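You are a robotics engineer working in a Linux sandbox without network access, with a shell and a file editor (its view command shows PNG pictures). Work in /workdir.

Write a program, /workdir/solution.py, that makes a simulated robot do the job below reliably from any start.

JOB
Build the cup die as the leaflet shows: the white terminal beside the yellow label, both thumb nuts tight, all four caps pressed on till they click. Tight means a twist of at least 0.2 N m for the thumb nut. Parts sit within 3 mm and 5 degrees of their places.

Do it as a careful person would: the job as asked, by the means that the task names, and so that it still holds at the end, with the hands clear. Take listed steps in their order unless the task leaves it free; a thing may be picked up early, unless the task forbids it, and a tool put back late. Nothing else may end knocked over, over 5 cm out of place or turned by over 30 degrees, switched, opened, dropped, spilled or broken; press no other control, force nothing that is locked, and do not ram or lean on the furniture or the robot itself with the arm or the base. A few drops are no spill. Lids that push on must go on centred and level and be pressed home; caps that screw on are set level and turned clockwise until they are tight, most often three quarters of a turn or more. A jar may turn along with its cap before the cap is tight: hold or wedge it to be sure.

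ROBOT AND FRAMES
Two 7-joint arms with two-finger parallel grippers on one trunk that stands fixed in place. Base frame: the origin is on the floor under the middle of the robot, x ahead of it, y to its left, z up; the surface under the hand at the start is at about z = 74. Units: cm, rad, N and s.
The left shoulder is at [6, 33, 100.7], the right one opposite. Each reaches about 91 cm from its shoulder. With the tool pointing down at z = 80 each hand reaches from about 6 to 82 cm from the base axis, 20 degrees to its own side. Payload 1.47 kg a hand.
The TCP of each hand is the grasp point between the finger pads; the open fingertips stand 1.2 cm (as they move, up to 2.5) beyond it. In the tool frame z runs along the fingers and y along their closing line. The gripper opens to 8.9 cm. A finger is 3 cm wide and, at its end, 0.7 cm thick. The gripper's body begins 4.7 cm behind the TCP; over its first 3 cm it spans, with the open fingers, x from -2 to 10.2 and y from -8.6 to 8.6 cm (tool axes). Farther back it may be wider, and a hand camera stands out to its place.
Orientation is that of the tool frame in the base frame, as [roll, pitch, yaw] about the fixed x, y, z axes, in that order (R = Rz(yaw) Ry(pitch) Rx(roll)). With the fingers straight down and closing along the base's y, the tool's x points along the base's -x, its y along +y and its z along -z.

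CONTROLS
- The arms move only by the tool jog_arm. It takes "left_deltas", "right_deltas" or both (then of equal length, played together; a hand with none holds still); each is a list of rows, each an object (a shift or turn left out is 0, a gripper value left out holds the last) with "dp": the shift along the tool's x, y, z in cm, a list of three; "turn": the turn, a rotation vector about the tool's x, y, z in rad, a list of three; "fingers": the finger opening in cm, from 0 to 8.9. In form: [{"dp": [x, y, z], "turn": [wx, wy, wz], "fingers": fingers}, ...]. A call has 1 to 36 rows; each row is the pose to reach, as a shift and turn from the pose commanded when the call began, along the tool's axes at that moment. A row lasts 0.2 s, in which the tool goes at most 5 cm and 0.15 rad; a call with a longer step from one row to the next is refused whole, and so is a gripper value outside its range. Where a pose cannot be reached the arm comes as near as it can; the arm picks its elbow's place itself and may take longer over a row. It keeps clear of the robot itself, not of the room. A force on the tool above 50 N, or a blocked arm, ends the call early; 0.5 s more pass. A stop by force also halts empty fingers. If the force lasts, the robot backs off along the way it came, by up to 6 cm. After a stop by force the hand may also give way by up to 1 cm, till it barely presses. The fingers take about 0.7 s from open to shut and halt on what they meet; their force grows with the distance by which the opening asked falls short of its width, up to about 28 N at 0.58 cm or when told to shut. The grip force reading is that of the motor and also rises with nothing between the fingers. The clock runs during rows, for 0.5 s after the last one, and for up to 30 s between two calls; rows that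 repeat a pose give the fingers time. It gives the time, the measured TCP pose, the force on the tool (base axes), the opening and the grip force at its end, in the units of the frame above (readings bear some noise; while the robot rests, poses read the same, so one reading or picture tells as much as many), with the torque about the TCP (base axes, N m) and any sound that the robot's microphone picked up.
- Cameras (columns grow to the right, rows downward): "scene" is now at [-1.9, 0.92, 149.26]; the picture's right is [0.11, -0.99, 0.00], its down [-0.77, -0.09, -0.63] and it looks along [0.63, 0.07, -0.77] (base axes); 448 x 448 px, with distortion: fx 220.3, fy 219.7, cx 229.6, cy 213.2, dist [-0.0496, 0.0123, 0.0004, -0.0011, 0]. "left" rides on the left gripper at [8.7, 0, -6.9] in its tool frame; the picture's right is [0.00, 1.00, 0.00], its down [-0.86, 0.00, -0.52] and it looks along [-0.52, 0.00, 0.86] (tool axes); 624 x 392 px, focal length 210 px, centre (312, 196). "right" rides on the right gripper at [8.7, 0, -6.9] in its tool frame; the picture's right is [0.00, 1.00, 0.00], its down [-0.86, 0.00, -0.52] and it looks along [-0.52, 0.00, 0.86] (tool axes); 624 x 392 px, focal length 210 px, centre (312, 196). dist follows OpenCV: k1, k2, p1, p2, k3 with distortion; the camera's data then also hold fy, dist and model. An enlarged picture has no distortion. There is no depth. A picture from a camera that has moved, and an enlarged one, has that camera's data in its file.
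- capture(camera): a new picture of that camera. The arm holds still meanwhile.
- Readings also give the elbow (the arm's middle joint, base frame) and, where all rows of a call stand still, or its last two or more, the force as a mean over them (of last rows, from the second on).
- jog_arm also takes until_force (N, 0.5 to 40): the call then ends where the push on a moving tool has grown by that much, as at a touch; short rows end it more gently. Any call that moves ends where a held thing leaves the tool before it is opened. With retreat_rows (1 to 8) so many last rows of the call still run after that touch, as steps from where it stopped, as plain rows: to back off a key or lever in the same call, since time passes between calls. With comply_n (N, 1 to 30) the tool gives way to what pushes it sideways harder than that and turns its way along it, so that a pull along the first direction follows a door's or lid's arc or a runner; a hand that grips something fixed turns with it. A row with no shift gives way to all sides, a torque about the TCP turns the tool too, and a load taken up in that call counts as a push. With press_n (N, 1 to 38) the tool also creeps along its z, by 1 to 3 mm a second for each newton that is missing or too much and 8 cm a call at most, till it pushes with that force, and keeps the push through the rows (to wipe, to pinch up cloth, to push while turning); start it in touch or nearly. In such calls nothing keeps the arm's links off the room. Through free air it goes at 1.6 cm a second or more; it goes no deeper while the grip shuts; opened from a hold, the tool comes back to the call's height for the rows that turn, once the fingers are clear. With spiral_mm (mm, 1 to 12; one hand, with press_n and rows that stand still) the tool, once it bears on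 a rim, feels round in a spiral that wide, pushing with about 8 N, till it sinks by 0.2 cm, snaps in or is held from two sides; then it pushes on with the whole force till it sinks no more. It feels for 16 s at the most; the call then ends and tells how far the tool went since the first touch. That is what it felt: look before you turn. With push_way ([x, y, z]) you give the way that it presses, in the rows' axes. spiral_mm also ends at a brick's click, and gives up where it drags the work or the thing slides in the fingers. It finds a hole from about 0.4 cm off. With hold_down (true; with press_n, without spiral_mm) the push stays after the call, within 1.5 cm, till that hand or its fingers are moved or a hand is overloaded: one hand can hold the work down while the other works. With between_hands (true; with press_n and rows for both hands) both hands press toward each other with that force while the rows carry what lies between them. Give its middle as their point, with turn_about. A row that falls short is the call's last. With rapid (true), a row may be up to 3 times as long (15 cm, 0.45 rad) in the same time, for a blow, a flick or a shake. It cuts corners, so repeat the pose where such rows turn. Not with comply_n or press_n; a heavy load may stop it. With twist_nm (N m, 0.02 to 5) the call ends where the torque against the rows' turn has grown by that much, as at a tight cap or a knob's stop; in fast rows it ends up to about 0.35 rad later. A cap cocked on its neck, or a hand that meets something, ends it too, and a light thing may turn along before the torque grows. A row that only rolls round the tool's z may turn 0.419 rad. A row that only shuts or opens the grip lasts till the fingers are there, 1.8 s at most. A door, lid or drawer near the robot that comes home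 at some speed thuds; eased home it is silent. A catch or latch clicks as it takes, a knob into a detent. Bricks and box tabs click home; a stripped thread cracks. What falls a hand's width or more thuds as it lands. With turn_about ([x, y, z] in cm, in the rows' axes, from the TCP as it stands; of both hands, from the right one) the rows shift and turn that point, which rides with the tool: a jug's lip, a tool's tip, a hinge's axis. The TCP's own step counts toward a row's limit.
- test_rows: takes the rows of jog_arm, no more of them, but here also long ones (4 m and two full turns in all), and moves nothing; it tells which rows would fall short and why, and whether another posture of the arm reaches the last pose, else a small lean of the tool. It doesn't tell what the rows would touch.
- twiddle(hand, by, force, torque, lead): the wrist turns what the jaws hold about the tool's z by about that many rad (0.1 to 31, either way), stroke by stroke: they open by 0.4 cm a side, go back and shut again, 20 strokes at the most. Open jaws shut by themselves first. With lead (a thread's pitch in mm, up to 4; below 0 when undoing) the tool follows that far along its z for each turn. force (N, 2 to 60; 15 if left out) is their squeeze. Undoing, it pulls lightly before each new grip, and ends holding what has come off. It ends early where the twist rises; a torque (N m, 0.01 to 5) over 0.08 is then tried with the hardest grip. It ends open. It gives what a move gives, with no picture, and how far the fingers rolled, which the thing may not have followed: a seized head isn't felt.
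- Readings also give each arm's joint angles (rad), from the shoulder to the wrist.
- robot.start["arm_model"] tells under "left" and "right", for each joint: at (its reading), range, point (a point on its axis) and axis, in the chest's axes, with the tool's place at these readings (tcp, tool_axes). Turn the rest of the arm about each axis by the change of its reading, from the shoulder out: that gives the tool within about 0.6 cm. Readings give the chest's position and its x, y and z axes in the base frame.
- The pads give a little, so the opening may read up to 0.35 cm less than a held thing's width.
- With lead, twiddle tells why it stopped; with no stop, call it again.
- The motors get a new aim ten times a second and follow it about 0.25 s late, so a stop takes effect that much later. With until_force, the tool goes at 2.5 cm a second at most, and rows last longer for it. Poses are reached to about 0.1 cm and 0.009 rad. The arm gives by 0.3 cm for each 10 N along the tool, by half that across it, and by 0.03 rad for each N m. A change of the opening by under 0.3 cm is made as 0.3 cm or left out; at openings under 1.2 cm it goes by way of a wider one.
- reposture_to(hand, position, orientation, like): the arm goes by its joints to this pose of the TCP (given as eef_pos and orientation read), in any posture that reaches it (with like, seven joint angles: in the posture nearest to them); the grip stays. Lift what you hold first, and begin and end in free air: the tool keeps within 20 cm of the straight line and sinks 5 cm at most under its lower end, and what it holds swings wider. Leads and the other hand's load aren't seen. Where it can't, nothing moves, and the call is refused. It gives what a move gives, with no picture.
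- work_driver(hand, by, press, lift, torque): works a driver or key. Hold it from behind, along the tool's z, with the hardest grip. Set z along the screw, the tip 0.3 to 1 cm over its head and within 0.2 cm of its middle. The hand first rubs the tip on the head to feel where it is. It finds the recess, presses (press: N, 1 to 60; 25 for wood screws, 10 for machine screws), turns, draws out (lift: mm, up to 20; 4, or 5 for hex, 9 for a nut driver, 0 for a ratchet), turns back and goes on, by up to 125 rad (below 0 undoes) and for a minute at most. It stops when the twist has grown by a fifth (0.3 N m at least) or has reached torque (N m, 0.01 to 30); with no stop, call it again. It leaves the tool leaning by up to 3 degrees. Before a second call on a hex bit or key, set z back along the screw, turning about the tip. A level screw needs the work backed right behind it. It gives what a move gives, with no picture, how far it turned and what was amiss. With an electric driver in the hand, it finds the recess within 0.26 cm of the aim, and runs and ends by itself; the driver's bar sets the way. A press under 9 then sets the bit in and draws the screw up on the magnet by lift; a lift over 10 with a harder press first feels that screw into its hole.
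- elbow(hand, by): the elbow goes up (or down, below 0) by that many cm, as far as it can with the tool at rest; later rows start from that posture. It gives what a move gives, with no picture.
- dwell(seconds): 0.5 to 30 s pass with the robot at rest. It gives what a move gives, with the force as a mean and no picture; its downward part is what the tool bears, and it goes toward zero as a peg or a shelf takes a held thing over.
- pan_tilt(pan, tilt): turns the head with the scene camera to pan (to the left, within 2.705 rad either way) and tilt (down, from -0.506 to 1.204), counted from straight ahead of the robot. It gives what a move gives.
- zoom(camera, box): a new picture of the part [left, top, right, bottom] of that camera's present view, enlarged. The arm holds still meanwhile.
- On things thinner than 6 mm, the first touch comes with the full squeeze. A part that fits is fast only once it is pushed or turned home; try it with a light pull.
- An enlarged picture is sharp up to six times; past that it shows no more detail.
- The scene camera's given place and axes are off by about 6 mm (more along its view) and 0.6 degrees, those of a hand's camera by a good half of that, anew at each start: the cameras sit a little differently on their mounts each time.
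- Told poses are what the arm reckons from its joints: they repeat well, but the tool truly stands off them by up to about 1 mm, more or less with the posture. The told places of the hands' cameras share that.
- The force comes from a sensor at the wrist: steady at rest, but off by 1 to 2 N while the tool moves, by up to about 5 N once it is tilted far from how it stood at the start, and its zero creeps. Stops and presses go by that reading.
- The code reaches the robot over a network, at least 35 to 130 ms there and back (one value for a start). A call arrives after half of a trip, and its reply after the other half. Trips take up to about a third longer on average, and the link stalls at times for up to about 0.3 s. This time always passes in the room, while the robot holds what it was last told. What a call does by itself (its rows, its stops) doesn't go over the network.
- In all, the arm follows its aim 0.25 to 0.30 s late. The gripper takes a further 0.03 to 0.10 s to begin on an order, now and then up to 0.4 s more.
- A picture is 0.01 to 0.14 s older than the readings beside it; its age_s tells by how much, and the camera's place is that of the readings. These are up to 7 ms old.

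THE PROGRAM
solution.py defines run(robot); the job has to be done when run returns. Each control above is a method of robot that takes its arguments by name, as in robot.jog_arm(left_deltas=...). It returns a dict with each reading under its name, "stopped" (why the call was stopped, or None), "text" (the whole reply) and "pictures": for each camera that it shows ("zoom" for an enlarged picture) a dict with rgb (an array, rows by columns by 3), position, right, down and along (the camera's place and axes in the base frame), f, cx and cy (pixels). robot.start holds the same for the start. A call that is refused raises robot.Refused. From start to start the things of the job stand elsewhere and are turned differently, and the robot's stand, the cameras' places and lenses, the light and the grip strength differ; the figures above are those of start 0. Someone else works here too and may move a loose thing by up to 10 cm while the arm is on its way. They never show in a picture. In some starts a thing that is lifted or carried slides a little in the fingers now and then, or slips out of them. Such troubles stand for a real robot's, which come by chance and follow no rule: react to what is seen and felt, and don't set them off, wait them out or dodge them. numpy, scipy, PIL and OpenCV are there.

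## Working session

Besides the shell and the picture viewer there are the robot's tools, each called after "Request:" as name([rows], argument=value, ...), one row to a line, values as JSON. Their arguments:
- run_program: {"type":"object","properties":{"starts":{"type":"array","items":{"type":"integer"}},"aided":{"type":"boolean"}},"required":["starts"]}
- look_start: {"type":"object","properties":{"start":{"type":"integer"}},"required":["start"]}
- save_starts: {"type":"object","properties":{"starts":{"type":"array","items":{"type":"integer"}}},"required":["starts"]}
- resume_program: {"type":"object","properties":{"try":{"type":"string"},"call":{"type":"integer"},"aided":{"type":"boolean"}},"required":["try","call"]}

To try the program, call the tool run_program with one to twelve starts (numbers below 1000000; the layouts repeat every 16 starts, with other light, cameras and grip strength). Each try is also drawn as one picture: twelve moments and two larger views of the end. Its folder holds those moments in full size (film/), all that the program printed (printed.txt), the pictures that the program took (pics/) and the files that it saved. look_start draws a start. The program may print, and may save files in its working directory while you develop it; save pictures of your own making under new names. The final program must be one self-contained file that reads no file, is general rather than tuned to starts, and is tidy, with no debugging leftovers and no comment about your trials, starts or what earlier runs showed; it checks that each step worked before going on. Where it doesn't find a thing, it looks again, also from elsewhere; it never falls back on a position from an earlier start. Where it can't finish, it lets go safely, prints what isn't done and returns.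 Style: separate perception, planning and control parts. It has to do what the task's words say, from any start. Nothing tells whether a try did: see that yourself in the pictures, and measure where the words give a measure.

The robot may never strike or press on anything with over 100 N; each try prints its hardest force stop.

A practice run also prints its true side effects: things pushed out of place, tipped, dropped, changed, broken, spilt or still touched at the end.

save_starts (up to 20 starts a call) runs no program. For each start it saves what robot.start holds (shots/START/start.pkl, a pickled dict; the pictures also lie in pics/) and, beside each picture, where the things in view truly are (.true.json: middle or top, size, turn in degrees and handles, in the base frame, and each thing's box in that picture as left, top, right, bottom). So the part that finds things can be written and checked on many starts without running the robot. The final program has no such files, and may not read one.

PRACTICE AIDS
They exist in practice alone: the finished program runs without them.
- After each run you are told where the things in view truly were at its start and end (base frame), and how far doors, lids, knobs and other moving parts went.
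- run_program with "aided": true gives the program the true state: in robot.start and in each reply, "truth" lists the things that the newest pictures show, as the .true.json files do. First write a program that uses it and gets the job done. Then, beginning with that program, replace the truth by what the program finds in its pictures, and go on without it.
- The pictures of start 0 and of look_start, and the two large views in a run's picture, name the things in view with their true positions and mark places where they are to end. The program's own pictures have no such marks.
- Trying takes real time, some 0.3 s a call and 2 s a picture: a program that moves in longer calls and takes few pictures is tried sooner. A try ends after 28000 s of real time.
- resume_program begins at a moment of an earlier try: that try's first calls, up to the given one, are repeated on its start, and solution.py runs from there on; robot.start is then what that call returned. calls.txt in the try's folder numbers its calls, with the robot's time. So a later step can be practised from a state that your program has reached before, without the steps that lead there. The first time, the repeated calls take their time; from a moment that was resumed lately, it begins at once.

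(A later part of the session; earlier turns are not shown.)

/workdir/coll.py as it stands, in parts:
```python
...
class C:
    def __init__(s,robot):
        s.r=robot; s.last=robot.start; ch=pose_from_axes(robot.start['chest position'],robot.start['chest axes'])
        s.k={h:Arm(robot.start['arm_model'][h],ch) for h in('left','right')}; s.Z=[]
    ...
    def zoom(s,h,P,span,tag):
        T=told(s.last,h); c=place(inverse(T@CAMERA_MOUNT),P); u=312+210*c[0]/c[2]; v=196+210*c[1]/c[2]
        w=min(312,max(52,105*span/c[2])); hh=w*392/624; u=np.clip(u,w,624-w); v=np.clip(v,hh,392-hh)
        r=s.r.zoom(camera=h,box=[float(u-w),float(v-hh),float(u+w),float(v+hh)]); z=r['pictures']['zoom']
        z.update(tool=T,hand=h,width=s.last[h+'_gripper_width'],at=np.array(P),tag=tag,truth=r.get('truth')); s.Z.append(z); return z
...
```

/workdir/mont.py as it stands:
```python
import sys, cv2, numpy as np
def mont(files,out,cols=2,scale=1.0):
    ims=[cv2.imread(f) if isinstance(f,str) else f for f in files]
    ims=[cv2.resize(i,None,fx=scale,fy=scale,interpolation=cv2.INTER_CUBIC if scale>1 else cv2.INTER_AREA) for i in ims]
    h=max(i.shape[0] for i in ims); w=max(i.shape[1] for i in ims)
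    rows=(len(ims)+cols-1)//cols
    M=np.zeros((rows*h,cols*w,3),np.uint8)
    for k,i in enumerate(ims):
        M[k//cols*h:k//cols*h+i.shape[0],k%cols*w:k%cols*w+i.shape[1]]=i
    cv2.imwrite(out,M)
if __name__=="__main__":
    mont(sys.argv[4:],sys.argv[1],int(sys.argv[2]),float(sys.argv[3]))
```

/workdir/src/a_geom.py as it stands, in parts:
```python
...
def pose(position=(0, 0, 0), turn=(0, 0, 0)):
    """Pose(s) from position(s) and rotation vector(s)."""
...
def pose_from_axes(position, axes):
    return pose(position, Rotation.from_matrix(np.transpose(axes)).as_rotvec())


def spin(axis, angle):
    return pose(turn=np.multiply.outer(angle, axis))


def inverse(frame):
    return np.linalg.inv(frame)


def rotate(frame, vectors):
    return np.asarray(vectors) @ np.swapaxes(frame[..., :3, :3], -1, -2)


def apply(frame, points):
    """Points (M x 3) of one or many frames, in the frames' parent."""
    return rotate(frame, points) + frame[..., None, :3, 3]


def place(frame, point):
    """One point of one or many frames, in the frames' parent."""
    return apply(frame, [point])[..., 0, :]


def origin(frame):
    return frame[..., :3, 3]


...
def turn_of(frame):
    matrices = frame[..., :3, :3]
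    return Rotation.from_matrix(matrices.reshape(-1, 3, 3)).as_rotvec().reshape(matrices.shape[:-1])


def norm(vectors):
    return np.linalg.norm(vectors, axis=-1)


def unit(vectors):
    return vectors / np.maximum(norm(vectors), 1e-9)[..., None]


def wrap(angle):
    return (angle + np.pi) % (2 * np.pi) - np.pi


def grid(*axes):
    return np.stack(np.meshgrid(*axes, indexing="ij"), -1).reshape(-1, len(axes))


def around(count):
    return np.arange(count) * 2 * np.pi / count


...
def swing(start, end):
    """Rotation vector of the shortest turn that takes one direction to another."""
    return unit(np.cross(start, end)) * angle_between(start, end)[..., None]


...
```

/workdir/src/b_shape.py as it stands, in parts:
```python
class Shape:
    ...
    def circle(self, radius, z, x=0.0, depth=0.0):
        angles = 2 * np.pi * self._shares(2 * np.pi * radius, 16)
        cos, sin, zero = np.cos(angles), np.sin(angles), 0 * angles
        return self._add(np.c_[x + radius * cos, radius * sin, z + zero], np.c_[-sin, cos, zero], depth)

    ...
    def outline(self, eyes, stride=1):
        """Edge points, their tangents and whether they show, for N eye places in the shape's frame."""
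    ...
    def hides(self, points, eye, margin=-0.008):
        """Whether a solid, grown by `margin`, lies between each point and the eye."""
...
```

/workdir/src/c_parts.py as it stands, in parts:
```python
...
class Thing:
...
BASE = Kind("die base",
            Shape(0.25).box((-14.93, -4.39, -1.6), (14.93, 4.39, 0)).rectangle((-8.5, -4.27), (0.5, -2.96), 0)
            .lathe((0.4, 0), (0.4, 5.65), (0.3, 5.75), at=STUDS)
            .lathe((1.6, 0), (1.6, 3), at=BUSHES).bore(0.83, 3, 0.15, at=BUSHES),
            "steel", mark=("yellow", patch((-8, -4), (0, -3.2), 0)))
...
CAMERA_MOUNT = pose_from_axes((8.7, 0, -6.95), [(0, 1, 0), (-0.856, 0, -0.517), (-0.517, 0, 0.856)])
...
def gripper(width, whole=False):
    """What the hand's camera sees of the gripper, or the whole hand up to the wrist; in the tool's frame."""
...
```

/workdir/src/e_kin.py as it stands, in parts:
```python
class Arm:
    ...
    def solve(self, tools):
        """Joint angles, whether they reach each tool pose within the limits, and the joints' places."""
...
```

View /workdir/v/a.png

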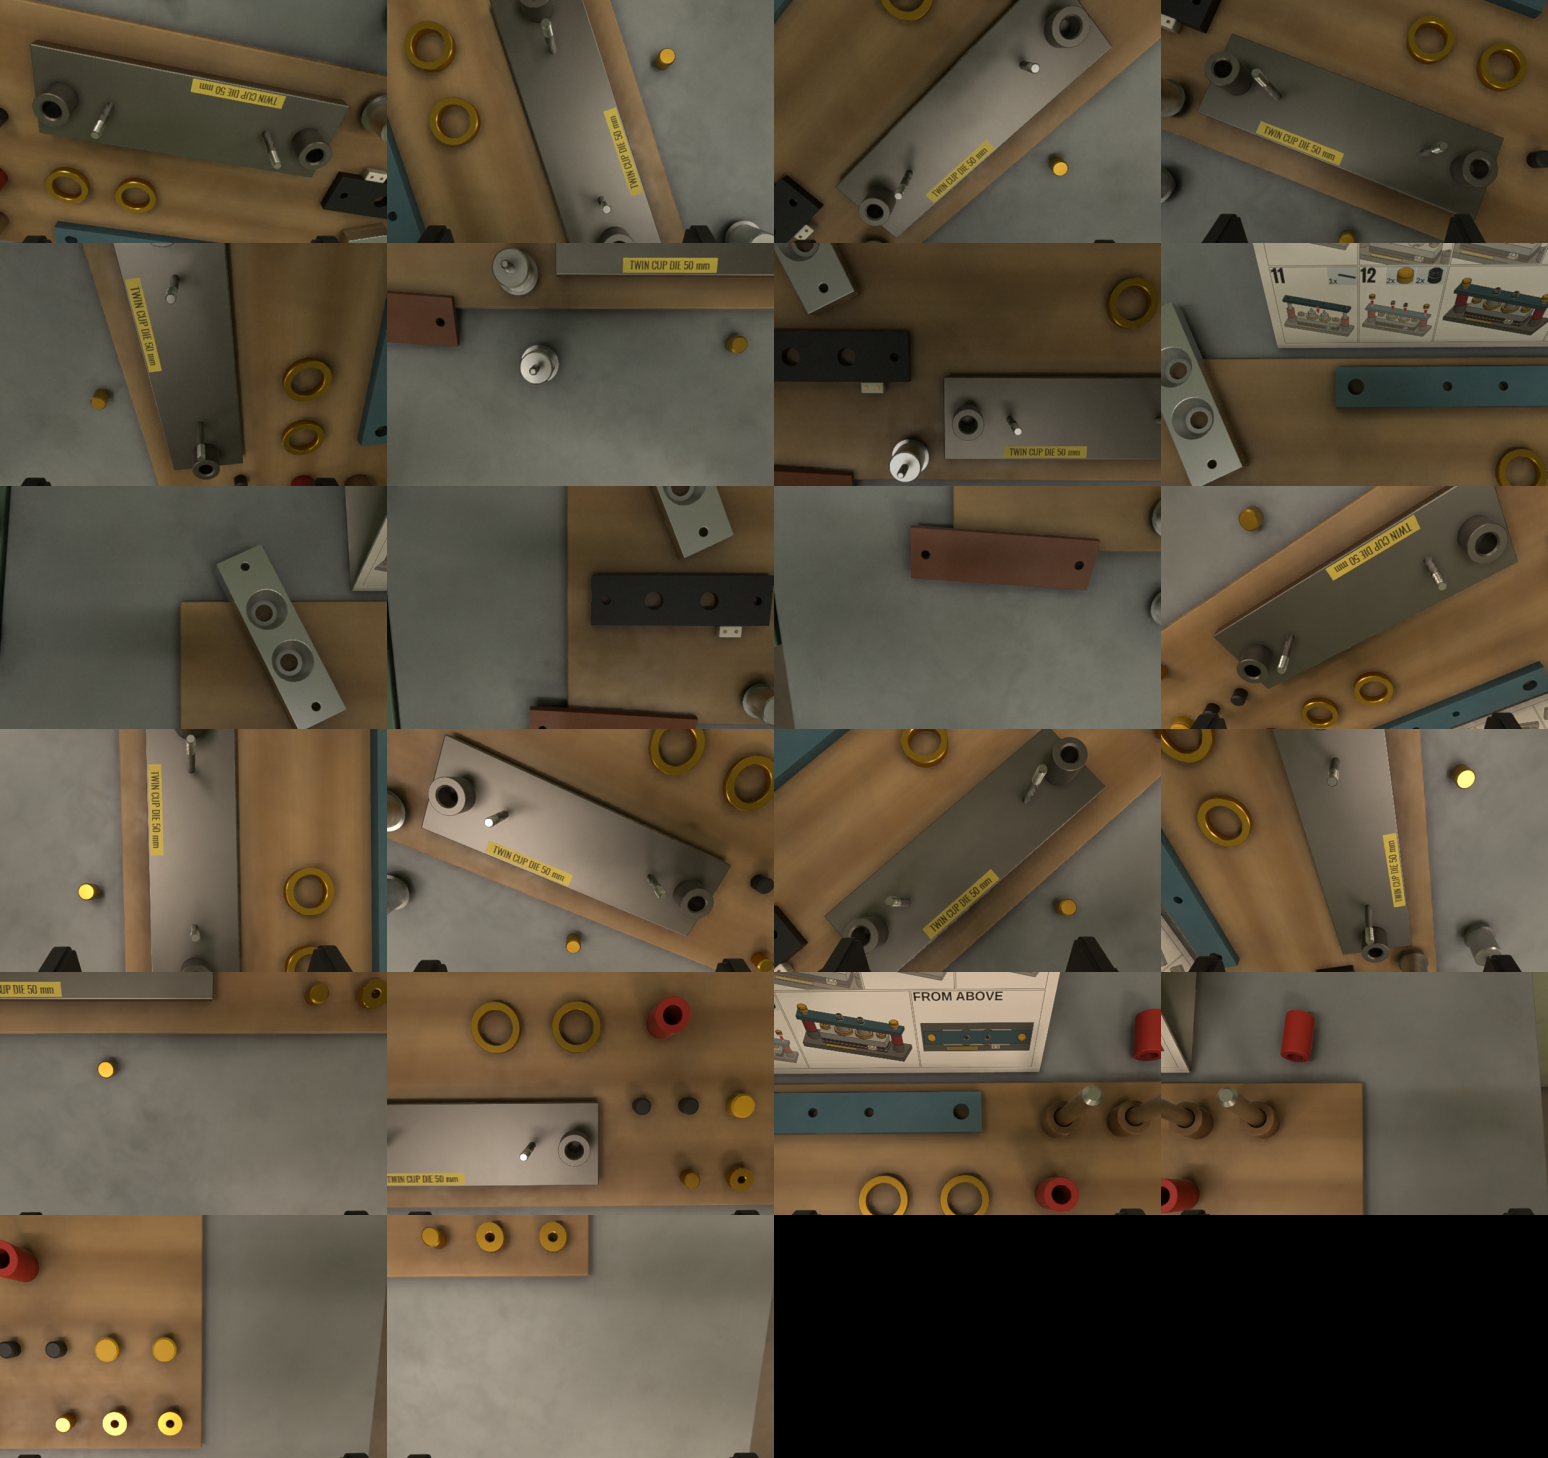

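View /workdir/v/b.png

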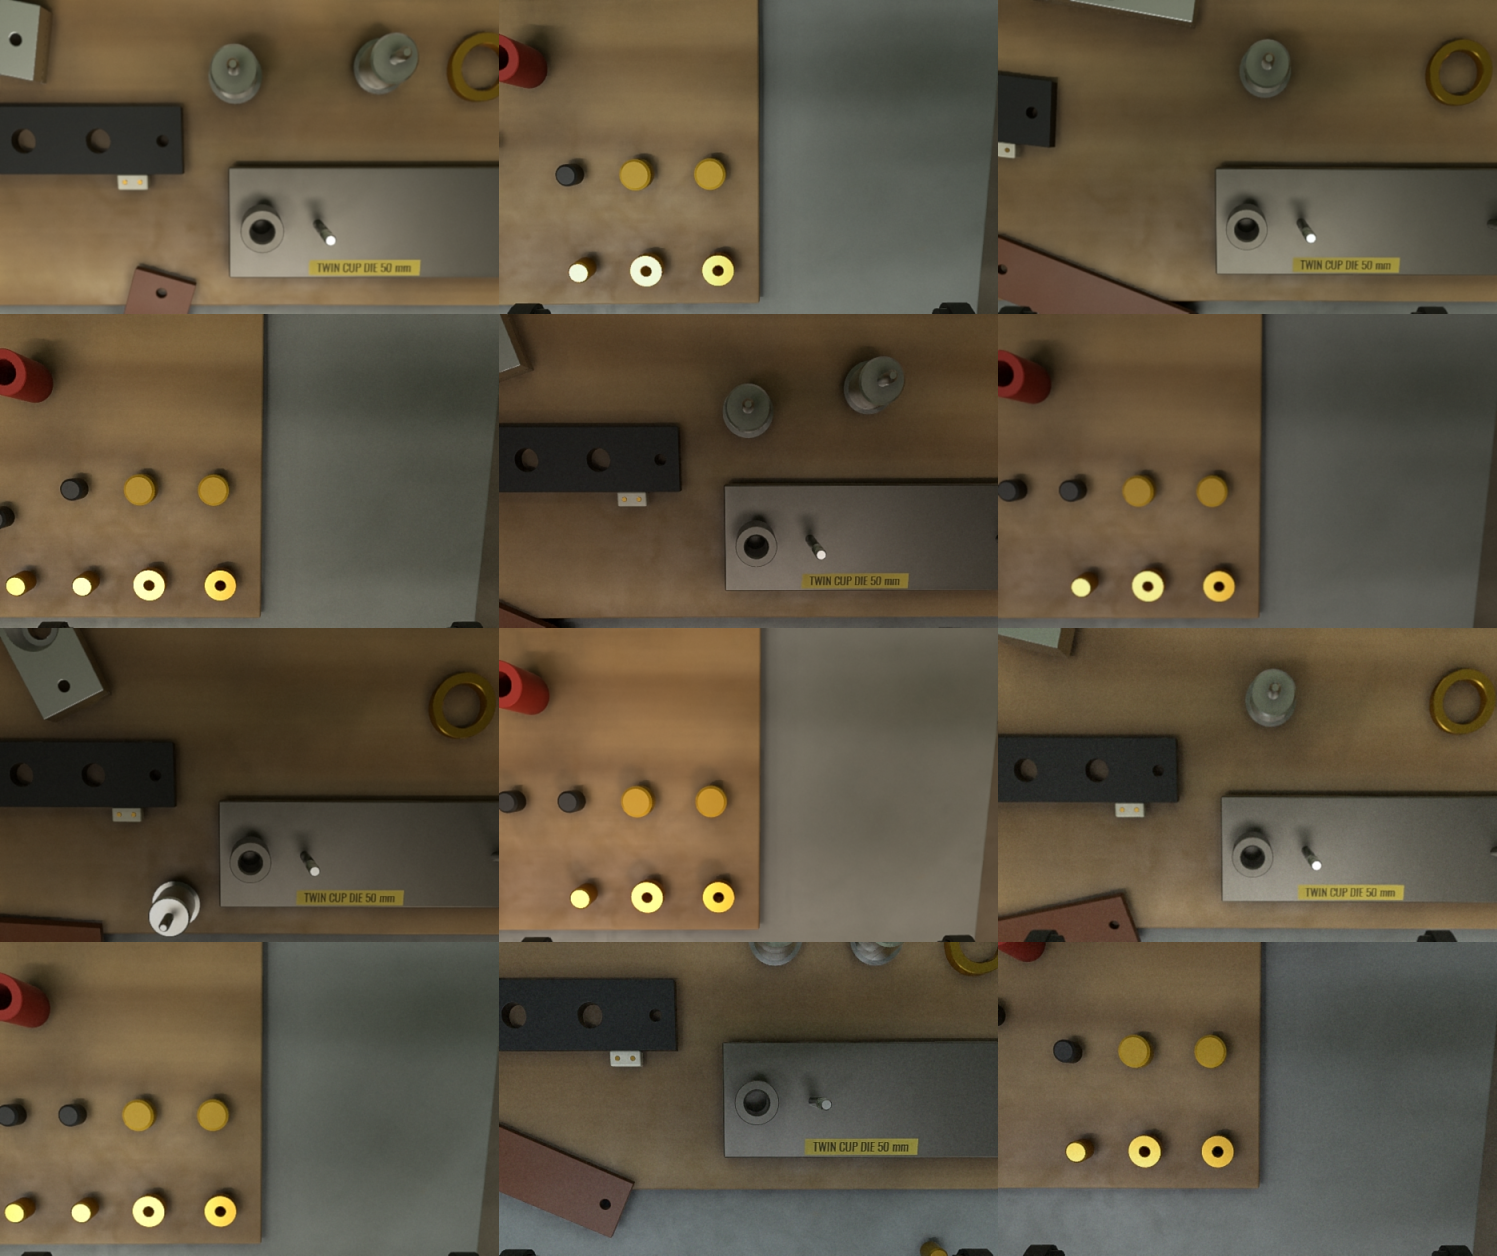

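```bash
cd /workdir && cat > src/d_view.py <<'E'
# ======================================================================================
# Perception
# ======================================================================================

DIRECTIONS = 8


@dataclass(eq=False)
class Lens:
    """How a hand's camera truly sits on its mount, and its colour cast."""
    error: np.ndarray = field(default_factory=pose)
    grey: np.ndarray = field(default_factory=lambda: np.ones(3))


class View:
    """One picture with its camera, the fingers that stand in it, and its edges and colours."""

    def __init__(self, picture, lens, width):
        self.lens = lens
        self.told = pose_from_axes(picture["position"], [picture[axis] for axis in ("right", "down", "along")])
        self.tool = self.told @ inverse(CAMERA_MOUNT)
        self.fingers = Thing(gripper(round(width, 1)), self.tool)
        self.focal = picture["f"]
        self.middle = np.array([picture["cx"], picture["cy"]]) - 0.5
        self.rgb = cv2.GaussianBlur(np.asarray(picture["rgb"], np.float32), (0, 0), 0.9)
        self.size = np.array(self.rgb.shape[1::-1])
        self.tones = 16 * np.sqrt(self.rgb + 10)

    @property
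    def frame(self):
        return self.told @ self.lens.error

    def project(self, points):
        """Pixels of points, and how many pixels a centimetre spans there."""
        local = (points - origin(self.frame)) @ self.frame[:3, :3]
        scale = self.focal / np.maximum(local[..., 2], 0.1)
        return local[..., :2] * scale[..., None] + self.middle, scale

    def holds(self, pixels, border=3):
        return ((pixels > border) & (pixels < self.size - 1 - border)).all(-1)

    def clear(self, points, screens):
        """Whether neither the fingers nor any of the screening things hides each point."""
        eye, free = origin(self.frame), np.ones(len(points), bool)
        for thing in (self.fingers, *screens):
            near = norm(np.cross(unit(points - eye), thing.centre - eye)) < thing.kind.shape.radius
            if near.any():
                local = inverse(thing.pose)
                margin = 0.1 if thing is self.fingers else -0.04
                free[near] &= ~thing.kind.shape.hides(apply(local, points[near]), place(local, eye), margin)
        return free

    def lookup(self, pixels):
        column, row = np.moveaxis(np.clip(pixels + 0.5, 0, self.size - 1).astype(int), -1, 0)
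        return row, column

    @cached_property
    def slopes(self):
        """The steepest of the three colours' slopes along the columns and rows, and the level of the grain."""
        both = np.stack([cv2.Sobel(self.tones, cv2.CV_32F, *order, scale=1 / 8) for order in ((1, 0), (0, 1))], -1)
        steepest = np.take_along_axis(both, norm(both).argmax(-1)[..., None, None], 2)[:, :, 0]
        return steepest, max(0.35, float(np.median(norm(steepest))))

    @cached_property
    def edge_gaps(self):
        """For each edge direction, the distance in pixels to the nearest edge that runs that way."""
        slopes, grain = self.slopes
        across, down = (np.ascontiguousarray(100 * slopes[..., i]).astype(np.int16) for i in range(2))
        edges = cv2.Canny(across, down, 250 * grain, 450 * grain, L2gradient=True) > 0
        direction = np.arctan2(slopes[..., 0], -slopes[..., 1])
        others = [~edges | (np.abs(wrap(2 * direction - double)) > 46 * DEG) for double in around(DIRECTIONS)]
        return np.array([cv2.distanceTransform(mask.astype(np.uint8), cv2.DIST_L2, 3) for mask in others], np.float16)

    def edge_gap(self, points, tangents):
        """Distance in cm from points to the picture's edges that run along their tangents."""
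        pixels, scale = self.project(points)
        way = self.project(points + 0.01 * tangents)[0] - pixels
        direction = np.round(np.arctan2(way[..., 1], way[..., 0]) * DIRECTIONS / np.pi).astype(int) % DIRECTIONS
        return np.maximum(self.edge_gaps[(direction, *self.lookup(pixels))] - 0.5, 0) / scale

    def edge_offsets(self, pixels, normals, window):
        """How far along each normal the likeliest edge lies, in pixels, and whether there is one."""
        steps = np.arange(-int(window) - 2, int(window) + 3)
        line = pixels[:, None] + steps[:, None] * normals[:, None]
        along = normals[:, None, ::-1] * (1, -1)
        profile = np.mean([cv2.remap(self.tones, (line + side * along).astype(np.float32), None, cv2.INTER_LINEAR,
                                     borderMode=cv2.BORDER_REPLICATE) for side in (-1.5, 0, 1.5)], 0)
        slope = norm(profile[:, 2:] - profile[:, :-2]) / (2 * self.slopes[1])
        before, peak, after, steps = slope[:, :-2], slope[:, 1:-1], slope[:, 2:], steps[2:-2]
        merit = np.where((peak >= before) & (peak > after) & (peak > 3), np.minimum(peak, 15), 0)
        merit = merit * np.exp(-0.5 * (steps / (0.6 * window)) ** 2)
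        best = np.arange(len(merit)), merit.argmax(1)
        between = 0.5 * (before - after)[best] / np.minimum((before - 2 * peak + after)[best], -1e-6)
        return steps[best[1]] + between, merit[best] > 0

    @cached_property
    def shades(self):
        """Per pixel: redness, yellowness and brightness, on log scales."""
        red, green, blue = np.moveaxis(np.log((self.rgb + 3) / self.lens.grey), -1, 0)
        brightness = np.maximum(red, green)
        return np.stack([red - green, green - blue, brightness - np.median(brightness)], -1)

    def tint(self, points, colour):
        """From 0 to 1, how well the picture's colour at each point agrees with a named colour."""
        low, high = COLOURS[colour]
        shades = self.shades[self.lookup(self.project(points)[0])]
        beyond = np.maximum(np.maximum(low - shades, shades - high), 0) / (0.08, 0.12, 0.2)
        return np.exp(-np.sum(beyond ** 2, -1))


def edge_equations(view, shape, frame, screens, window):
    """Matches a posed shape's outline to the picture. Gives the points, the ways in which a shift of
    theirs would show, the shifts that the picture asks for (cm), and the weights of these."""
    points, tangents, shown = (item[0] for item in shape.outline(place(inverse(frame), origin(view.frame))[None]))
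    points, tangents = apply(frame, points[shown]), rotate(frame, tangents[shown])
    shown = view.holds(view.project(points)[0]) & view.clear(points, screens)
    points, tangents = points[shown], tangents[shown]
    if not len(points):
        return points, points, np.zeros(0), np.zeros(0)
    pixels, scale = view.project(points)
    ways = unit(np.cross(tangents, points - origin(view.frame)))
    along = unit(view.project(points + 0.01 * tangents)[0] - pixels)
    normals = along[:, ::-1] * (1, -1)
    gains = np.sum((view.project(points + 0.01 * ways)[0] - pixels) * normals, 1) / 0.01
    window = np.clip(window * np.median(scale), 1.6, 40)
    offsets, found = view.edge_offsets(pixels, normals, window)
    noise = np.hypot(0.3 * window / scale, 0.01)
    weights = found / (1 + (offsets / (0.4 * window)) ** 2) ** 2 / noise ** 2 * min(1, 60 / len(points))
    return points, ways, offsets / gains, weights


def moved(frame, pivot, change):
    """A frame after a shift and a turn about `pivot`, given as six numbers in the base's axes."""
    return pose(pivot + change[..., :3], change[..., 3:]) @ pose(-pivot) @ frame


def fit(thing, views, spread, screens=(), window=0.2, axes=np.eye(3), start=None):
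    """The pose at which a thing's outline lies on the pictures' edges. `spread` tells how far it may be
    from where it is thought to be: three shifts and three turns, along `axes`."""
    basis = np.kron(np.eye(2), axes)
    prior = basis @ np.diag(1 / np.square(spread)) @ basis.T
    frame = thing.pose if start is None else start
    for width in np.geomspace(window, 0.025, 7):
        centre = place(frame, thing.kind.shape.centre)
        normal, right = prior.copy(), -prior @ np.r_[centre - thing.centre, turn_of(frame @ inverse(thing.pose))]
        for view in views:
            points, ways, shifts, weights = edge_equations(view, thing.kind.shape, frame, screens, width)
            rows = np.c_[ways, np.cross(points - centre, ways)]
            normal += rows.T @ (weights[:, None] * rows)
            right += rows.T @ (weights * shifts)
        frame = moved(frame, centre, np.linalg.solve(normal, right))
    return frame


def calibrate(base, views):
    """Finds how the cameras sit on their mounts, and the die base's pose, from views of it all round."""
    lenses = list(dict.fromkeys(view.lens for view in views))
    prior = 1 / np.r_[1, 1, 1, 0.004, 0.004, 0.1, np.tile([0.4, 0.4, 0.4, 0.008, 0.008, 0.008], len(lenses))] ** 2
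    total = np.zeros(len(prior))
    for window in np.geomspace(0.7, 0.03, 14):
        normal, right = np.diag(prior), -prior * total
        for view in views:
            points, ways, shifts, weights = edge_equations(view, base.kind.shape, base.pose, (), window)
            rows, first, axes = np.zeros((len(points), len(prior))), 6 + 6 * lenses.index(view.lens), view.frame[:3, :3]
            rows[:, :6] = np.c_[ways, np.cross(points - base.centre, ways)]
            rows[:, first:first + 6] = -np.c_[ways @ axes, np.cross(points - origin(view.frame), ways) @ axes]
            normal += rows.T @ (weights[:, None] * rows)
            right += rows.T @ (weights * shifts)
        change = np.linalg.solve(normal, right)
        total += change
        base.pose = moved(base.pose, base.centre, change[:6])
        for lens, step in zip(lenses, change[6:].reshape(-1, 6)):
            lens.error = lens.error @ pose(step[:3], step[3:])


def edge_share(shape, frames, views, tolerance, screens=(), stride=1):
    """For each pose, the share of the shape's visible outline that lies on edges of the pictures."""
    hits, seen, whole = np.zeros(len(frames)), np.zeros(len(frames)), np.ones(len(frames))
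    for view in views:
        pixels, scale = view.project(place(frames, shape.centre))
        near = view.holds(pixels, -shape.radius * scale[:, None]) & (scale < view.focal)
        if not near.any():
            continue
        points, tangents, shown = shape.outline(place(inverse(frames[near]), origin(view.frame)), stride)
        points, tangents = apply(frames[near], points), rotate(frames[near], tangents)
        whole[near] = shown.sum(1)
        shown &= view.holds(view.project(points)[0])
        shown[shown] = view.clear(points[shown], screens)
        hits[near] += np.sum(shown * np.exp(-(view.edge_gap(points, tangents) / tolerance) ** 2), 1)
        seen[near] += shown.sum(1)
    return hits / np.maximum(seen, 0.3 * whole)


def average_over(views, points, measure):
    """Mean of a measure over each row of points and all the views that hold them."""
    total, count = np.zeros(len(points)), np.zeros(len(points))
    for view in views:
        inside = view.holds(view.project(points)[0])
        rows = inside.any(1)
        total[rows] += np.sum(measure(view, rows) * inside[rows], 1)
        count += inside.sum(1)
    return total / np.maximum(count, 0.3 * points.shape[1])


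def colour_share(colour, patch_points, frames, views):
    points = apply(frames, patch_points)
    return average_over(views, points, lambda view, rows: view.tint(points[rows], colour))


E
cat >> src/c_parts.py <<'E'
E
cat > dev.py <<'E'
import pickle, json, sys, time, glob, os
for f in sorted(glob.glob('/workdir/src/*.py')): exec(compile(open(f).read(),f,'exec'))
sys.path.insert(0,'/workdir')
from mont import mont
np.set_printoptions(precision=3,suppress=True,linewidth=170)
def draw(v,things,screens=(),scale=1.5,col=(255,0,255)):
    im=cv2.resize((255*(v.rgb[...,::-1]/255)**.75).astype('u1'),None,fx=scale,fy=scale,interpolation=cv2.INTER_CUBIC)
    for t in things:
        P,Tn,ok=t.kind.shape.outline(place(inverse(t.pose),origin(v.frame))[None]); P=apply(t.pose,P[0][ok[0]]); P=P[v.clear(P,[s for s in screens if s is not t])]
        uv=v.project(P)[0]
        for u in uv[v.holds(uv,0)]: cv2.circle(im,tuple(int(x) for x in ((u+.5)*scale-.5)*16),10,col,-1,cv2.LINE_AA,4)
    return im
KINDS={k.name:k for k in globals().values() if isinstance(k,Kind)}
def truths(d):
    T={}
    for z in d['Z']:
        tr=z['truth'] or []
        for t in (tr['things'] if isinstance(tr,dict) else tr):
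            if not any(k[0]==t['name'] and norm(np.subtract(k[1],t['centre']))<.5 for k in T): T[(t['name'],tuple(t['centre']))]=t
    return list(T.values())
def load(s):
    d=pickle.load(open(glob.glob(f'/workdir/runs/009_start{s}/data.pkl')[0],'rb'))
    lens={h:Lens() for h in('left','right')}
    d['lens']=lens; d['views']=[View(z,lens[z['hand']],z['width']) for z in d['Z']]
    d['cal']=[v for v,z in zip(d['views'],d['Z']) if z['tag']=='cal']; d['tiles']=[v for v,z in zip(d['views'],d['Z']) if z['tag']=='tile']
    d['D']=d['Z'][0]['at']; d['truth']=truths(d)
    for h in lens:
        v=View(d['start']['pictures'][h],lens[h],8.9); px=v.project(grid(np.arange(26,46),np.arange(-40,40),[74.]))[0]
        g=np.median(v.rgb[v.lookup(px[v.holds(px)])],0); lens[h].grey=g/g[1]
    return d
E
cat > t0.py <<'E'
from dev import *
for s in (32,35,38,42,45,47):
    d=load(s); t0=time.time()
    base=Thing(BASE,pose([d['D'][0]+.3,d['D'][1]-.3,76.8],[0,0,-np.pi/2+.01]))
    calibrate(base,d['cal'])
    print(s,origin(base.pose),turn_of(spin(Z,np.pi/2)@base.pose),round(time.time()-t0,2),len(d['truth']),[round(v.slopes[1],2) for v in d['cal'][::5]])
    for h,l in d['lens'].items(): print('  ',h,origin(l.error),turn_of(l.error),l.grey)
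    print('  per view',np.array([origin(fit(base,[v],[.3,.3,1e-3,1e-4,1e-4,.01],window=.1))-origin(base.pose) for v in d['cal']])[:,:2].T.round(2).tolist())
    print('  share',np.array([edge_share(BASE.shape,base.pose[None],[v],.06)[0] for v in d['cal']]).round(2))
    if s==42: mont([draw(d['cal'][i],[base],scale=1.25) for i in (0,2,3,6)],'v/a.png',2)
print(sorted((t['name'],t['size'],t['centre']) for t in d['truth'] if 'cap' in t['name'] or t['name'] not in KINDS))
E
python3 t0.py
```

```text
32 [53.716  7.808 76.997] [-0.001  0.004  0.005] 0.86 16 [0.63, 0.75]
   left [ 0.024 -0.346  0.009] [-0.012 -0.003  0.002] [0.984 1.    0.911]
   right [ 0.047  0.023 -0.045] [ 0.002 -0.002 -0.001] [0.959 1.    0.935]
  per view [[0.02, -0.06, -0.01, -0.01, -0.0, 0.0, -0.0, -0.02, 0.01, 0.0], [0.0, -0.02, 0.0, 0.0, 0.04, -0.01, -0.05, -0.04, 0.07, 0.01]]
  share [0.12 0.19 0.42 0.36 0.42 0.22 0.14 0.39 0.5  0.82]
35 [53.712 -2.253 76.294] [-0.003 -0.001  0.006] 0.8 16 [0.63, 0.87]
   left [ 0.263 -0.075  0.457] [-0.002  0.002 -0.008] [0.96  1.    0.905]
   right [ 0.018 -0.082  0.64 ] [ 0.005 -0.001  0.007] [1.003 1.    0.893]
  per view [[-0.03, 0.0, -0.0, -0.03, 0.0, -0.0, -0.04, 0.0, -0.03, -0.01], [-0.03, -0.0, 0.02, 0.03, 0.04, 0.02, 0.01, 0.01, -0.03, -0.04]]
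  share [0.66 0.83 0.5  0.24 0.1  0.34 0.42 0.49 0.42 0.27]
38 [53.625  2.912 76.791] [-0.002  0.006  0.007] 0.81 16 [0.81, 0.71]
   left [-0.056 -0.128  0.18 ] [-0.002  0.002  0.003] [1.018 1.    0.92 ]
   right [ 0.182 -0.004  0.177] [ 0.001 -0.006 -0.004] [1.002 1.    0.932]
  per view [[-0.0, -0.03, -0.02, -0.06, 0.02, 0.0, -0.01, -0.06, 0.02, -0.01], [-0.0, 0.03, -0.0, -0.02, -0.04, 0.02, 0.06, 0.04, 0.01, 0.0]]
  share [0.68 0.54 0.35 0.19 0.35 0.6  0.7  0.38 0.15 0.39]
42 [ 53.712 -12.136  76.591] [-0.    -0.001  0.009] 0.78 16 [0.77, 0.58]
   left [ 0.374 -0.189  0.346] [ 0.003 -0.005 -0.009] [0.997 1.    0.888]
   right [-0.02   0.042  0.338] [ 0.004 -0.     0.   ] [1.048 1.    0.886]
  per view [[-0.01, 0.01, -0.02, -0.06, 0.0, -0.0, 0.09, -0.02, 0.01, -0.01], [0.01, 0.04, 0.07, 0.02, 0.03, 0.04, 0.0, 0.0, 0.0, -0.03]]
  share [0.72 0.64 0.48 0.23 0.29 0.27 0.22 0.47 0.76 0.47]
45 [ 53.62  -12.059  76.633] [-0.002  0.001  0.003] 0.8 16 [1.12, 0.81]
   left [ 0.04  -0.146 -0.148] [-0.005  0.    -0.003] [0.96 1.   0.94]
   right [ 0.249 -0.077  0.39 ] [-0.006 -0.008 -0.006] [0.959 1.    0.933]
  per view [[0.01, 0.0, -0.0, 0.0, 0.06, 0.0, -0.02, 0.01, -0.02, -0.01], [-0.0, -0.01, 0.09, -0.03, 0.07, 0.01, 0.1, 0.02, 0.0, 0.03]]
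  share [0.72 0.83 0.53 0.47 0.19 0.66 0.65 0.56 0.73 0.73]
47 [58.614  2.923 76.815] [ 0.002 -0.002  0.001] 0.77 16 [1.13, 1.25]
   left [ 0.095 -0.149  0.734] [-0.009 -0.001  0.003] [0.922 1.    0.997]
   right [-0.047  0.004 -0.043] [-0.006  0.003 -0.004] [0.945 1.    0.987]
  per view [[0.01, 0.06, -0.01, 0.0, -0.06, -0.01, -0.0, -0.0, -0.01, 0.0], [-0.03, -0.01, -0.06, -0.01, 0.01, 0.05, 0.04, 0.05, 0.02, 0.02]]
  share [0.25 0.25 0.73 0.64 0.34 0.67 0.84 0.76 0.74 0.8 ]
[('punch cap', [1.8, 1.8, 1.7], [65.4, -15.5, 76.0])]
```

View /workdir/v/a.png

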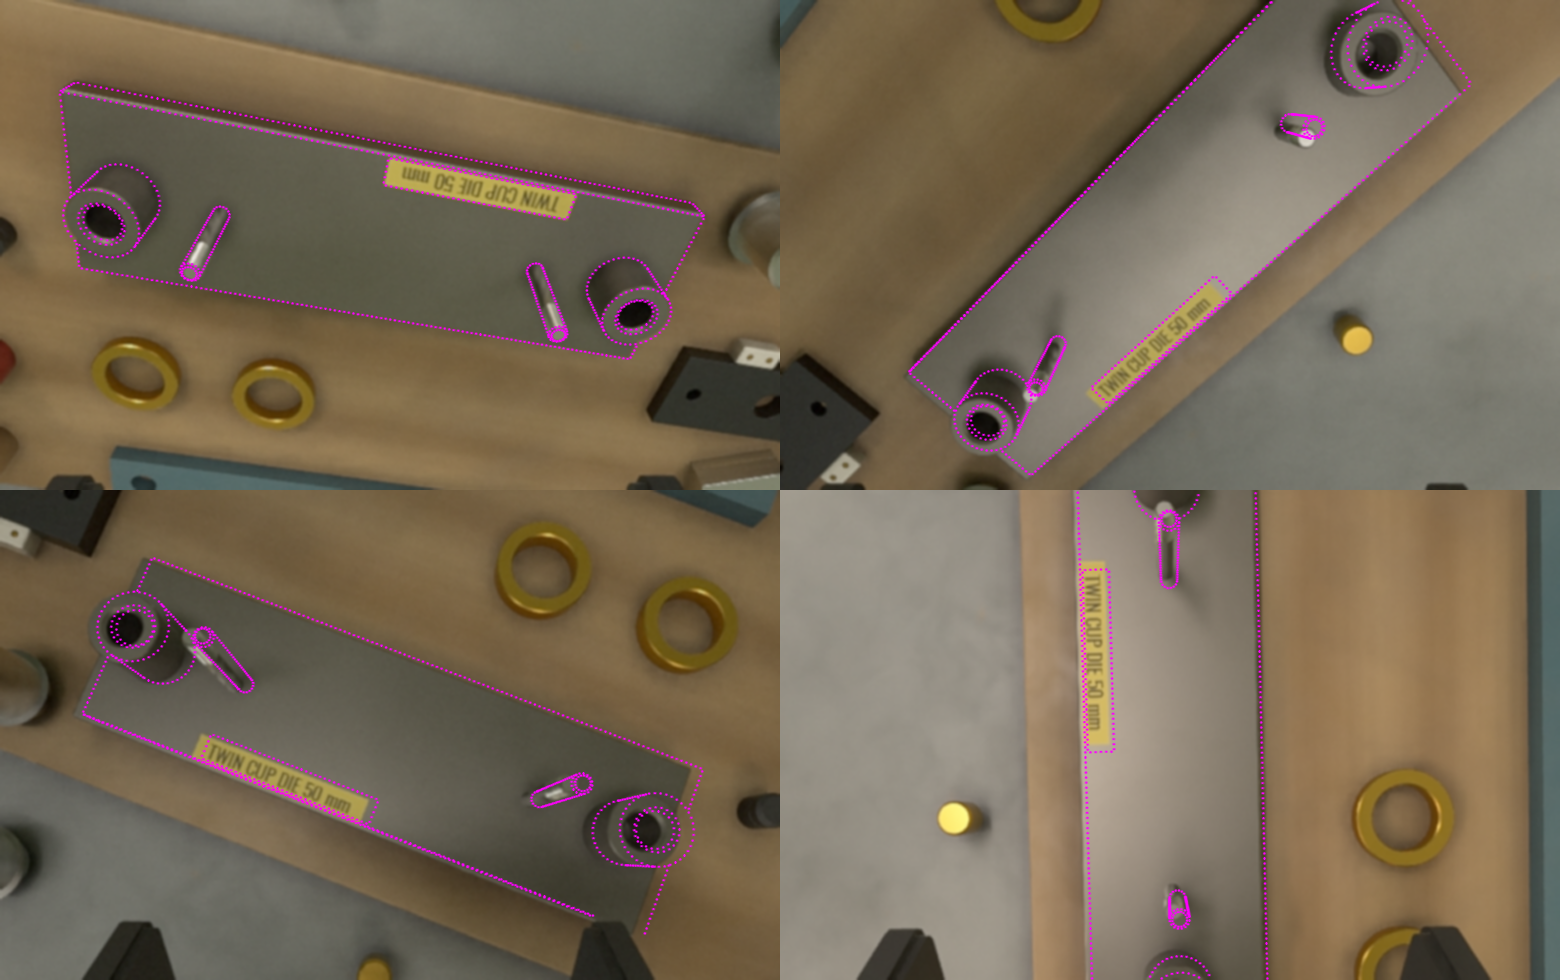

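```bash
cd /workdir && python3 - <<'E'
s=open('src/d_view.py').read()
a=s.index('def calibrate'); b=s.index('def edge_share')
s=s[:a]+s[b:]
s+='''def locate(thing, views, spread, screens=(), axes=np.eye(3)):
    """Looks for a thing within about `spread` of its pose. Gives the pose and how much of the outline agrees."""
    shape, spread, basis = thing.kind.shape, np.asarray(spread), np.kron(np.eye(2), axes)
    random, levers = np.random.default_rng(0), np.repeat([1, shape.radius], 3)
    middle, scatter, stride = np.zeros(6), spread, max(1, len(shape.points) // 100)
    for _ in range(5):
        changes = np.r_[[middle], middle + scatter * random.normal(size=(160, 6))]
        tolerance = np.clip(0.5 * np.max(scatter * levers), 0.05, 0.6)
        merit = edge_share(shape, moved(thing.pose, thing.centre, changes @ basis.T), views, tolerance, screens, stride)
        best = changes[np.argsort(0.004 * norm(changes / spread) ** 2 - merit)[:12]]
        middle, scatter = best[:4].mean(0), 0.7 * best.std(0) + 0.15 * scatter
    frame = fit(thing, views, spread, screens, axes, moved(thing.pose, thing.centre, basis @ middle))
    return frame, edge_share(shape, frame[None], views, 0.07, screens)[0]


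def calibrate(base, views, spread):
    """Finds how the cameras sit on their mounts, and the die base's pose, from views of it all round."""
    lenses, matches = list(dict.fromkeys(view.lens for view in views)), []
    for view in views:
        frame, share = locate(base, [view], spread * np.array([1, 1, 0.6, 0.01, 0.01, 0.03]))
        points, ways, shifts, weights = edge_equations(view, base.kind.shape, frame, (), 0.05)
        planes = unit(ways - shifts[:, None] * (points - origin(view.frame)) / norm(points - origin(view.frame))[:, None] ** 2)
        matches.append((view, apply(inverse(frame), points), planes @ view.frame[:3, :3], weights * share ** 2))
    prior = np.r_[3, 3, 3, 0.002, 0.002, 0.1, np.tile([0.4, 0.4, 0.4, 0.008, 0.008, 0.008], len(lenses))] ** -2.0
    for outlier in np.geomspace(1, 0.05, 12):
        state = [np.zeros(3), swing(Z, base.pose[:3, 2])]
        state += [part for lens in lenses for part in (origin(lens.error), turn_of(lens.error))]
        normal, right = np.diag(prior), -prior * np.concatenate(state)
        for view, model, planes, weights in matches:
            points, ways = apply(base.pose, model), rotate(view.frame, planes)
            seen = apply(inverse(view.frame), points)
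            shifts = -np.sum(seen * planes, 1)
            weights = weights / (1 + (shifts / outlier) ** 2) ** 2
            rows, first = np.zeros((len(points), len(prior))), 6 + 6 * lenses.index(view.lens)
            rows[:, :6] = np.c_[ways, np.cross(points - base.centre, ways)]
            rows[:, first:first + 6] = -np.c_[planes, np.cross(seen, planes)]
            normal += rows.T @ (weights[:, None] * rows)
            right += rows.T @ (weights * shifts)
        change = np.linalg.solve(normal, right)
        base.pose = moved(base.pose, base.centre, change[:6])
        for lens, step in zip(lenses, change[6:].reshape(-1, 6)):
            lens.error = lens.error @ pose(step[:3], step[3:])


'''
s=s.replace("def fit(thing, views, spread, screens=(), window=0.2, axes=np.eye(3), start=None):","def fit(thing, views, spread, screens=(), axes=np.eye(3), start=None):")
s=s.replace("np.geomspace(window, 0.025, 7)","(0.15, 0.15, 0.1, 0.07, 0.05, 0.03, 0.03)")
open('src/d_view.py','w').write(s)
s=open('t0.py').read()
s=s.replace("calibrate(base,d['cal'])","calibrate(base,d['cal'],.8); p=origin(base.pose).copy(); calibrate(base,d['cal'],.15); print(p)").replace(",window=.1","")
open('t0.py','w').write(s)
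E
python3 t0.py
```

```text
[53.584  8.095 76.95 ]
32 [53.582  8.102 76.965] [0.001 0.    0.005] 2.54 16 [0.63, 0.75]
   left [-0.115 -0.306  1.201] [-0.011 -0.011 -0.004] [0.984 1.    0.911]
   right [0.197 0.124 0.166] [ 0.001 -0.003 -0.002] [0.959 1.    0.935]
  per view [[-0.07, -0.01, -0.0, -0.02, -0.07, 0.02, 0.01, -0.0, 0.01, 0.01], [-0.03, -0.06, 0.01, 0.05, 0.03, 0.01, -0.07, 0.02, -0.01, -0.06]]
  share [0.35 0.76 0.83 0.67 0.29 0.77 0.84 0.8  0.81 0.81]
[53.463 -1.998 76.72 ]
35 [53.468 -2.005 76.814] [-0.     0.001 -0.004] 2.44 16 [0.63, 0.87]
   left [0.522 0.064 0.035] [-0.005  0.001  0.001] [0.96  1.    0.905]
   right [-0.24  -0.044 -0.091] [-0.001  0.003  0.002] [1.003 1.    0.893]
  per view [[0.02, -0.01, 0.01, -0.02, -0.0, 0.03, -0.01, 0.01, -0.03, 0.01], [-0.02, -0.0, -0.01, -0.0, -0.01, 0.02, 0.01, 0.0, 0.0, -0.01]]
  share [0.76 0.86 0.86 0.78 0.72 0.77 0.88 0.82 0.79 0.82]
[53.497  3.053 76.834]
38 [53.496  3.045 76.878] [ 0.001 -0.001  0.002] 2.41 16 [0.81, 0.71]
   left [ 0.056 -0.343 -0.064] [-0.009  0.     0.002] [1.018 1.    0.92 ]
   right [-0.209 -0.206 -0.057] [-0.004  0.004 -0.003] [1.002 1.    0.932]
  per view [[0.02, -0.01, -0.01, -0.0, -0.06, 0.01, 0.02, 0.01, 0.02, 0.04], [-0.01, -0.07, -0.01, -0.02, -0.09, 0.01, 0.01, 0.03, 0.05, 0.03]]
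  share [0.62 0.77 0.84 0.73 0.64 0.73 0.8  0.77 0.72 0.71]
[ 53.537 -11.933  76.863]
42 [ 53.537 -11.924  76.847] [ 0.001 -0.001  0.01 ] 2.47 16 [0.77, 0.58]
   left [ 0.407 -0.189  0.002] [ 0.001  0.001 -0.008] [0.997 1.    0.888]
   right [0.054 0.196 0.08 ] [ 0.001 -0.001 -0.004] [1.048 1.    0.886]
  per view [[0.01, -0.0, 0.0, 0.0, 0.01, -0.0, -0.01, 0.0, 0.02, -0.02], [0.02, 0.07, 0.02, 0.02, 0.05, -0.07, -0.07, -0.01, -0.03, -0.11]]
  share [0.74 0.76 0.81 0.79 0.69 0.64 0.78 0.81 0.74 0.65]
[ 53.555 -11.951  76.888]
45 [ 53.562 -11.954  76.868] [-0.001  0.    -0.002] 2.56 16 [1.12, 0.81]
   left [ 0.033 -0.017 -0.397] [-0.004  0.003  0.002] [0.96 1.   0.94]
   right [0.06  0.062 0.251] [-0.005 -0.002 -0.003] [0.959 1.    0.933]
  per view [[-0.03, -0.01, -0.02, -0.02, -0.06, 0.04, 0.01, 0.04, 0.0, 0.04], [0.0, -0.01, 0.03, 0.08, 0.04, -0.0, -0.04, 0.03, 0.01, -0.05]]
  share [0.65 0.83 0.75 0.64 0.53 0.74 0.81 0.72 0.76 0.63]
[58.471  2.912 76.897]
47 [58.532  2.947 76.853] [ 0.     0.    -0.003] 2.49 16 [1.13, 1.25]
   left [-0.022 -0.152  0.96 ] [-0.012 -0.     0.006] [0.922 1.    0.997]
   right [-0.172  0.031 -0.107] [-0.006  0.005 -0.004] [0.945 1.    0.987]
  per view [[-0.02, -0.05, -0.01, -0.0, -0.03, 0.01, 0.01, 0.02, 0.01, 0.08], [-0.03, -0.12, 0.0, 0.02, -0.06, -0.02, -0.02, 0.06, 0.06, -0.02]]
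  share [0.37 0.59 0.82 0.73 0.35 0.71 0.85 0.71 0.66 0.39]
[('punch cap', [1.8, 1.8, 1.7], [65.4, -15.5, 76.0])]
```

```bash
cd /workdir && cat > t0.py <<'E'
from dev import *
ims=[]
for s in (32,47,42):
    d=load(s)
    base=Thing(BASE,pose([d['D'][0],d['D'][1],76.8],[0,0,-np.pi/2]))
    print(s,[z['age_s'] for z in d['Z'][:5]])
    for i,v in enumerate(d['cal']):
        T,sh=locate(base,[v],[.8,.8,.5,.01,.01,.02]); print('  ',i,origin(T)-origin(base.pose),turn_of(T@inverse(base.pose)),round(sh,2))
        if (s,i) in((32,0),(32,4),(47,0),(47,4)): ims.append(draw(v,[Thing(BASE,T)],scale=1.25))
mont(ims,'v/a.png',2)
E
python3 t0.py
```

```text
32 [0.095, 0.075, 0.089, 0.078, 0.092]
   0 [-0.913 -0.028  1.136] [-0.003  0.001 -0.001] 0.79
   1 [-0.348  0.023  1.441] [-0.005 -0.     0.002] 0.84
   2 [ 0.259 -0.521  1.227] [-0.007 -0.     0.003] 0.89
   3 [ 0.121 -0.192  1.351] [-0.004  0.001 -0.004] 0.78
   4 [0.206 0.903 0.977] [0.003 0.004 0.   ] 0.76
   5 [-0.113  0.07   0.275] [ 0.003 -0.007  0.006] 0.79
   6 [-0.047  0.114  0.34 ] [-0.005 -0.01   0.004] 0.9
   7 [0.125 0.302 0.233] [-0.008 -0.002  0.006] 0.84
   8 [0.226 0.166 0.316] [-0.002  0.002  0.002] 0.84
   9 [ 0.205 -0.067  0.176] [ 0.001 -0.001  0.006] 0.85
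47 [0.049, 0.03, 0.022, 0.046, 0.038]
   0 [-0.751 -0.51   0.655] [-0.002 -0.    -0.003] 0.79
   1 [-0.037 -0.404  1.042] [-0.003 -0.002 -0.   ] 0.84
   2 [ 0.488 -0.355  0.815] [-0.006 -0.     0.   ] 0.88
   3 [0.034 0.109 1.003] [-0.006  0.006 -0.004] 0.83
   4 [-0.204  0.637  0.626] [-0.     0.001 -0.001] 0.79
   5 [-0.027  0.006 -0.103] [ 0.003  0.    -0.003] 0.74
   6 [0.069 0.123 0.008] [-0.001 -0.003 -0.006] 0.87
   7 [ 0.209  0.089 -0.182] [-0.006 -0.006 -0.002] 0.83
   8 [ 0.184 -0.106 -0.085] [-0.004  0.003 -0.006] 0.79
   9 [ 0.132 -0.182 -0.123] [-0.007 -0.001 -0.005] 0.83
42 [0.032, 0.041, 0.038, 0.054, 0.053]
   0 [ 0.306 -0.243  0.151] [ 0. -0.  0.] 0.8
   1 [0.488 0.23  0.089] [ 0.002 -0.001  0.001] 0.84
   2 [0.175 0.531 0.184] [-0.004 -0.     0.001] 0.86
   3 [-0.309  0.4    0.07 ] [-0.    -0.002  0.004] 0.83
   4 [-0.327  0.266  0.404] [ 0.004 -0.003  0.001] 0.79
   5 [-0.136  0.083  0.085] [0.001 0.003 0.006] 0.79
   6 [0.025 0.139 0.223] [-0.003  0.002  0.005] 0.86
   7 [0.177 0.121 0.007] [-0.005  0.002  0.006] 0.85
   8 [ 0.173 -0.069  0.256] [ 0.007 -0.009  0.008] 0.83
   9 [-0.009 -0.215 -0.005] [-0.005  0.002  0.004] 0.8
```

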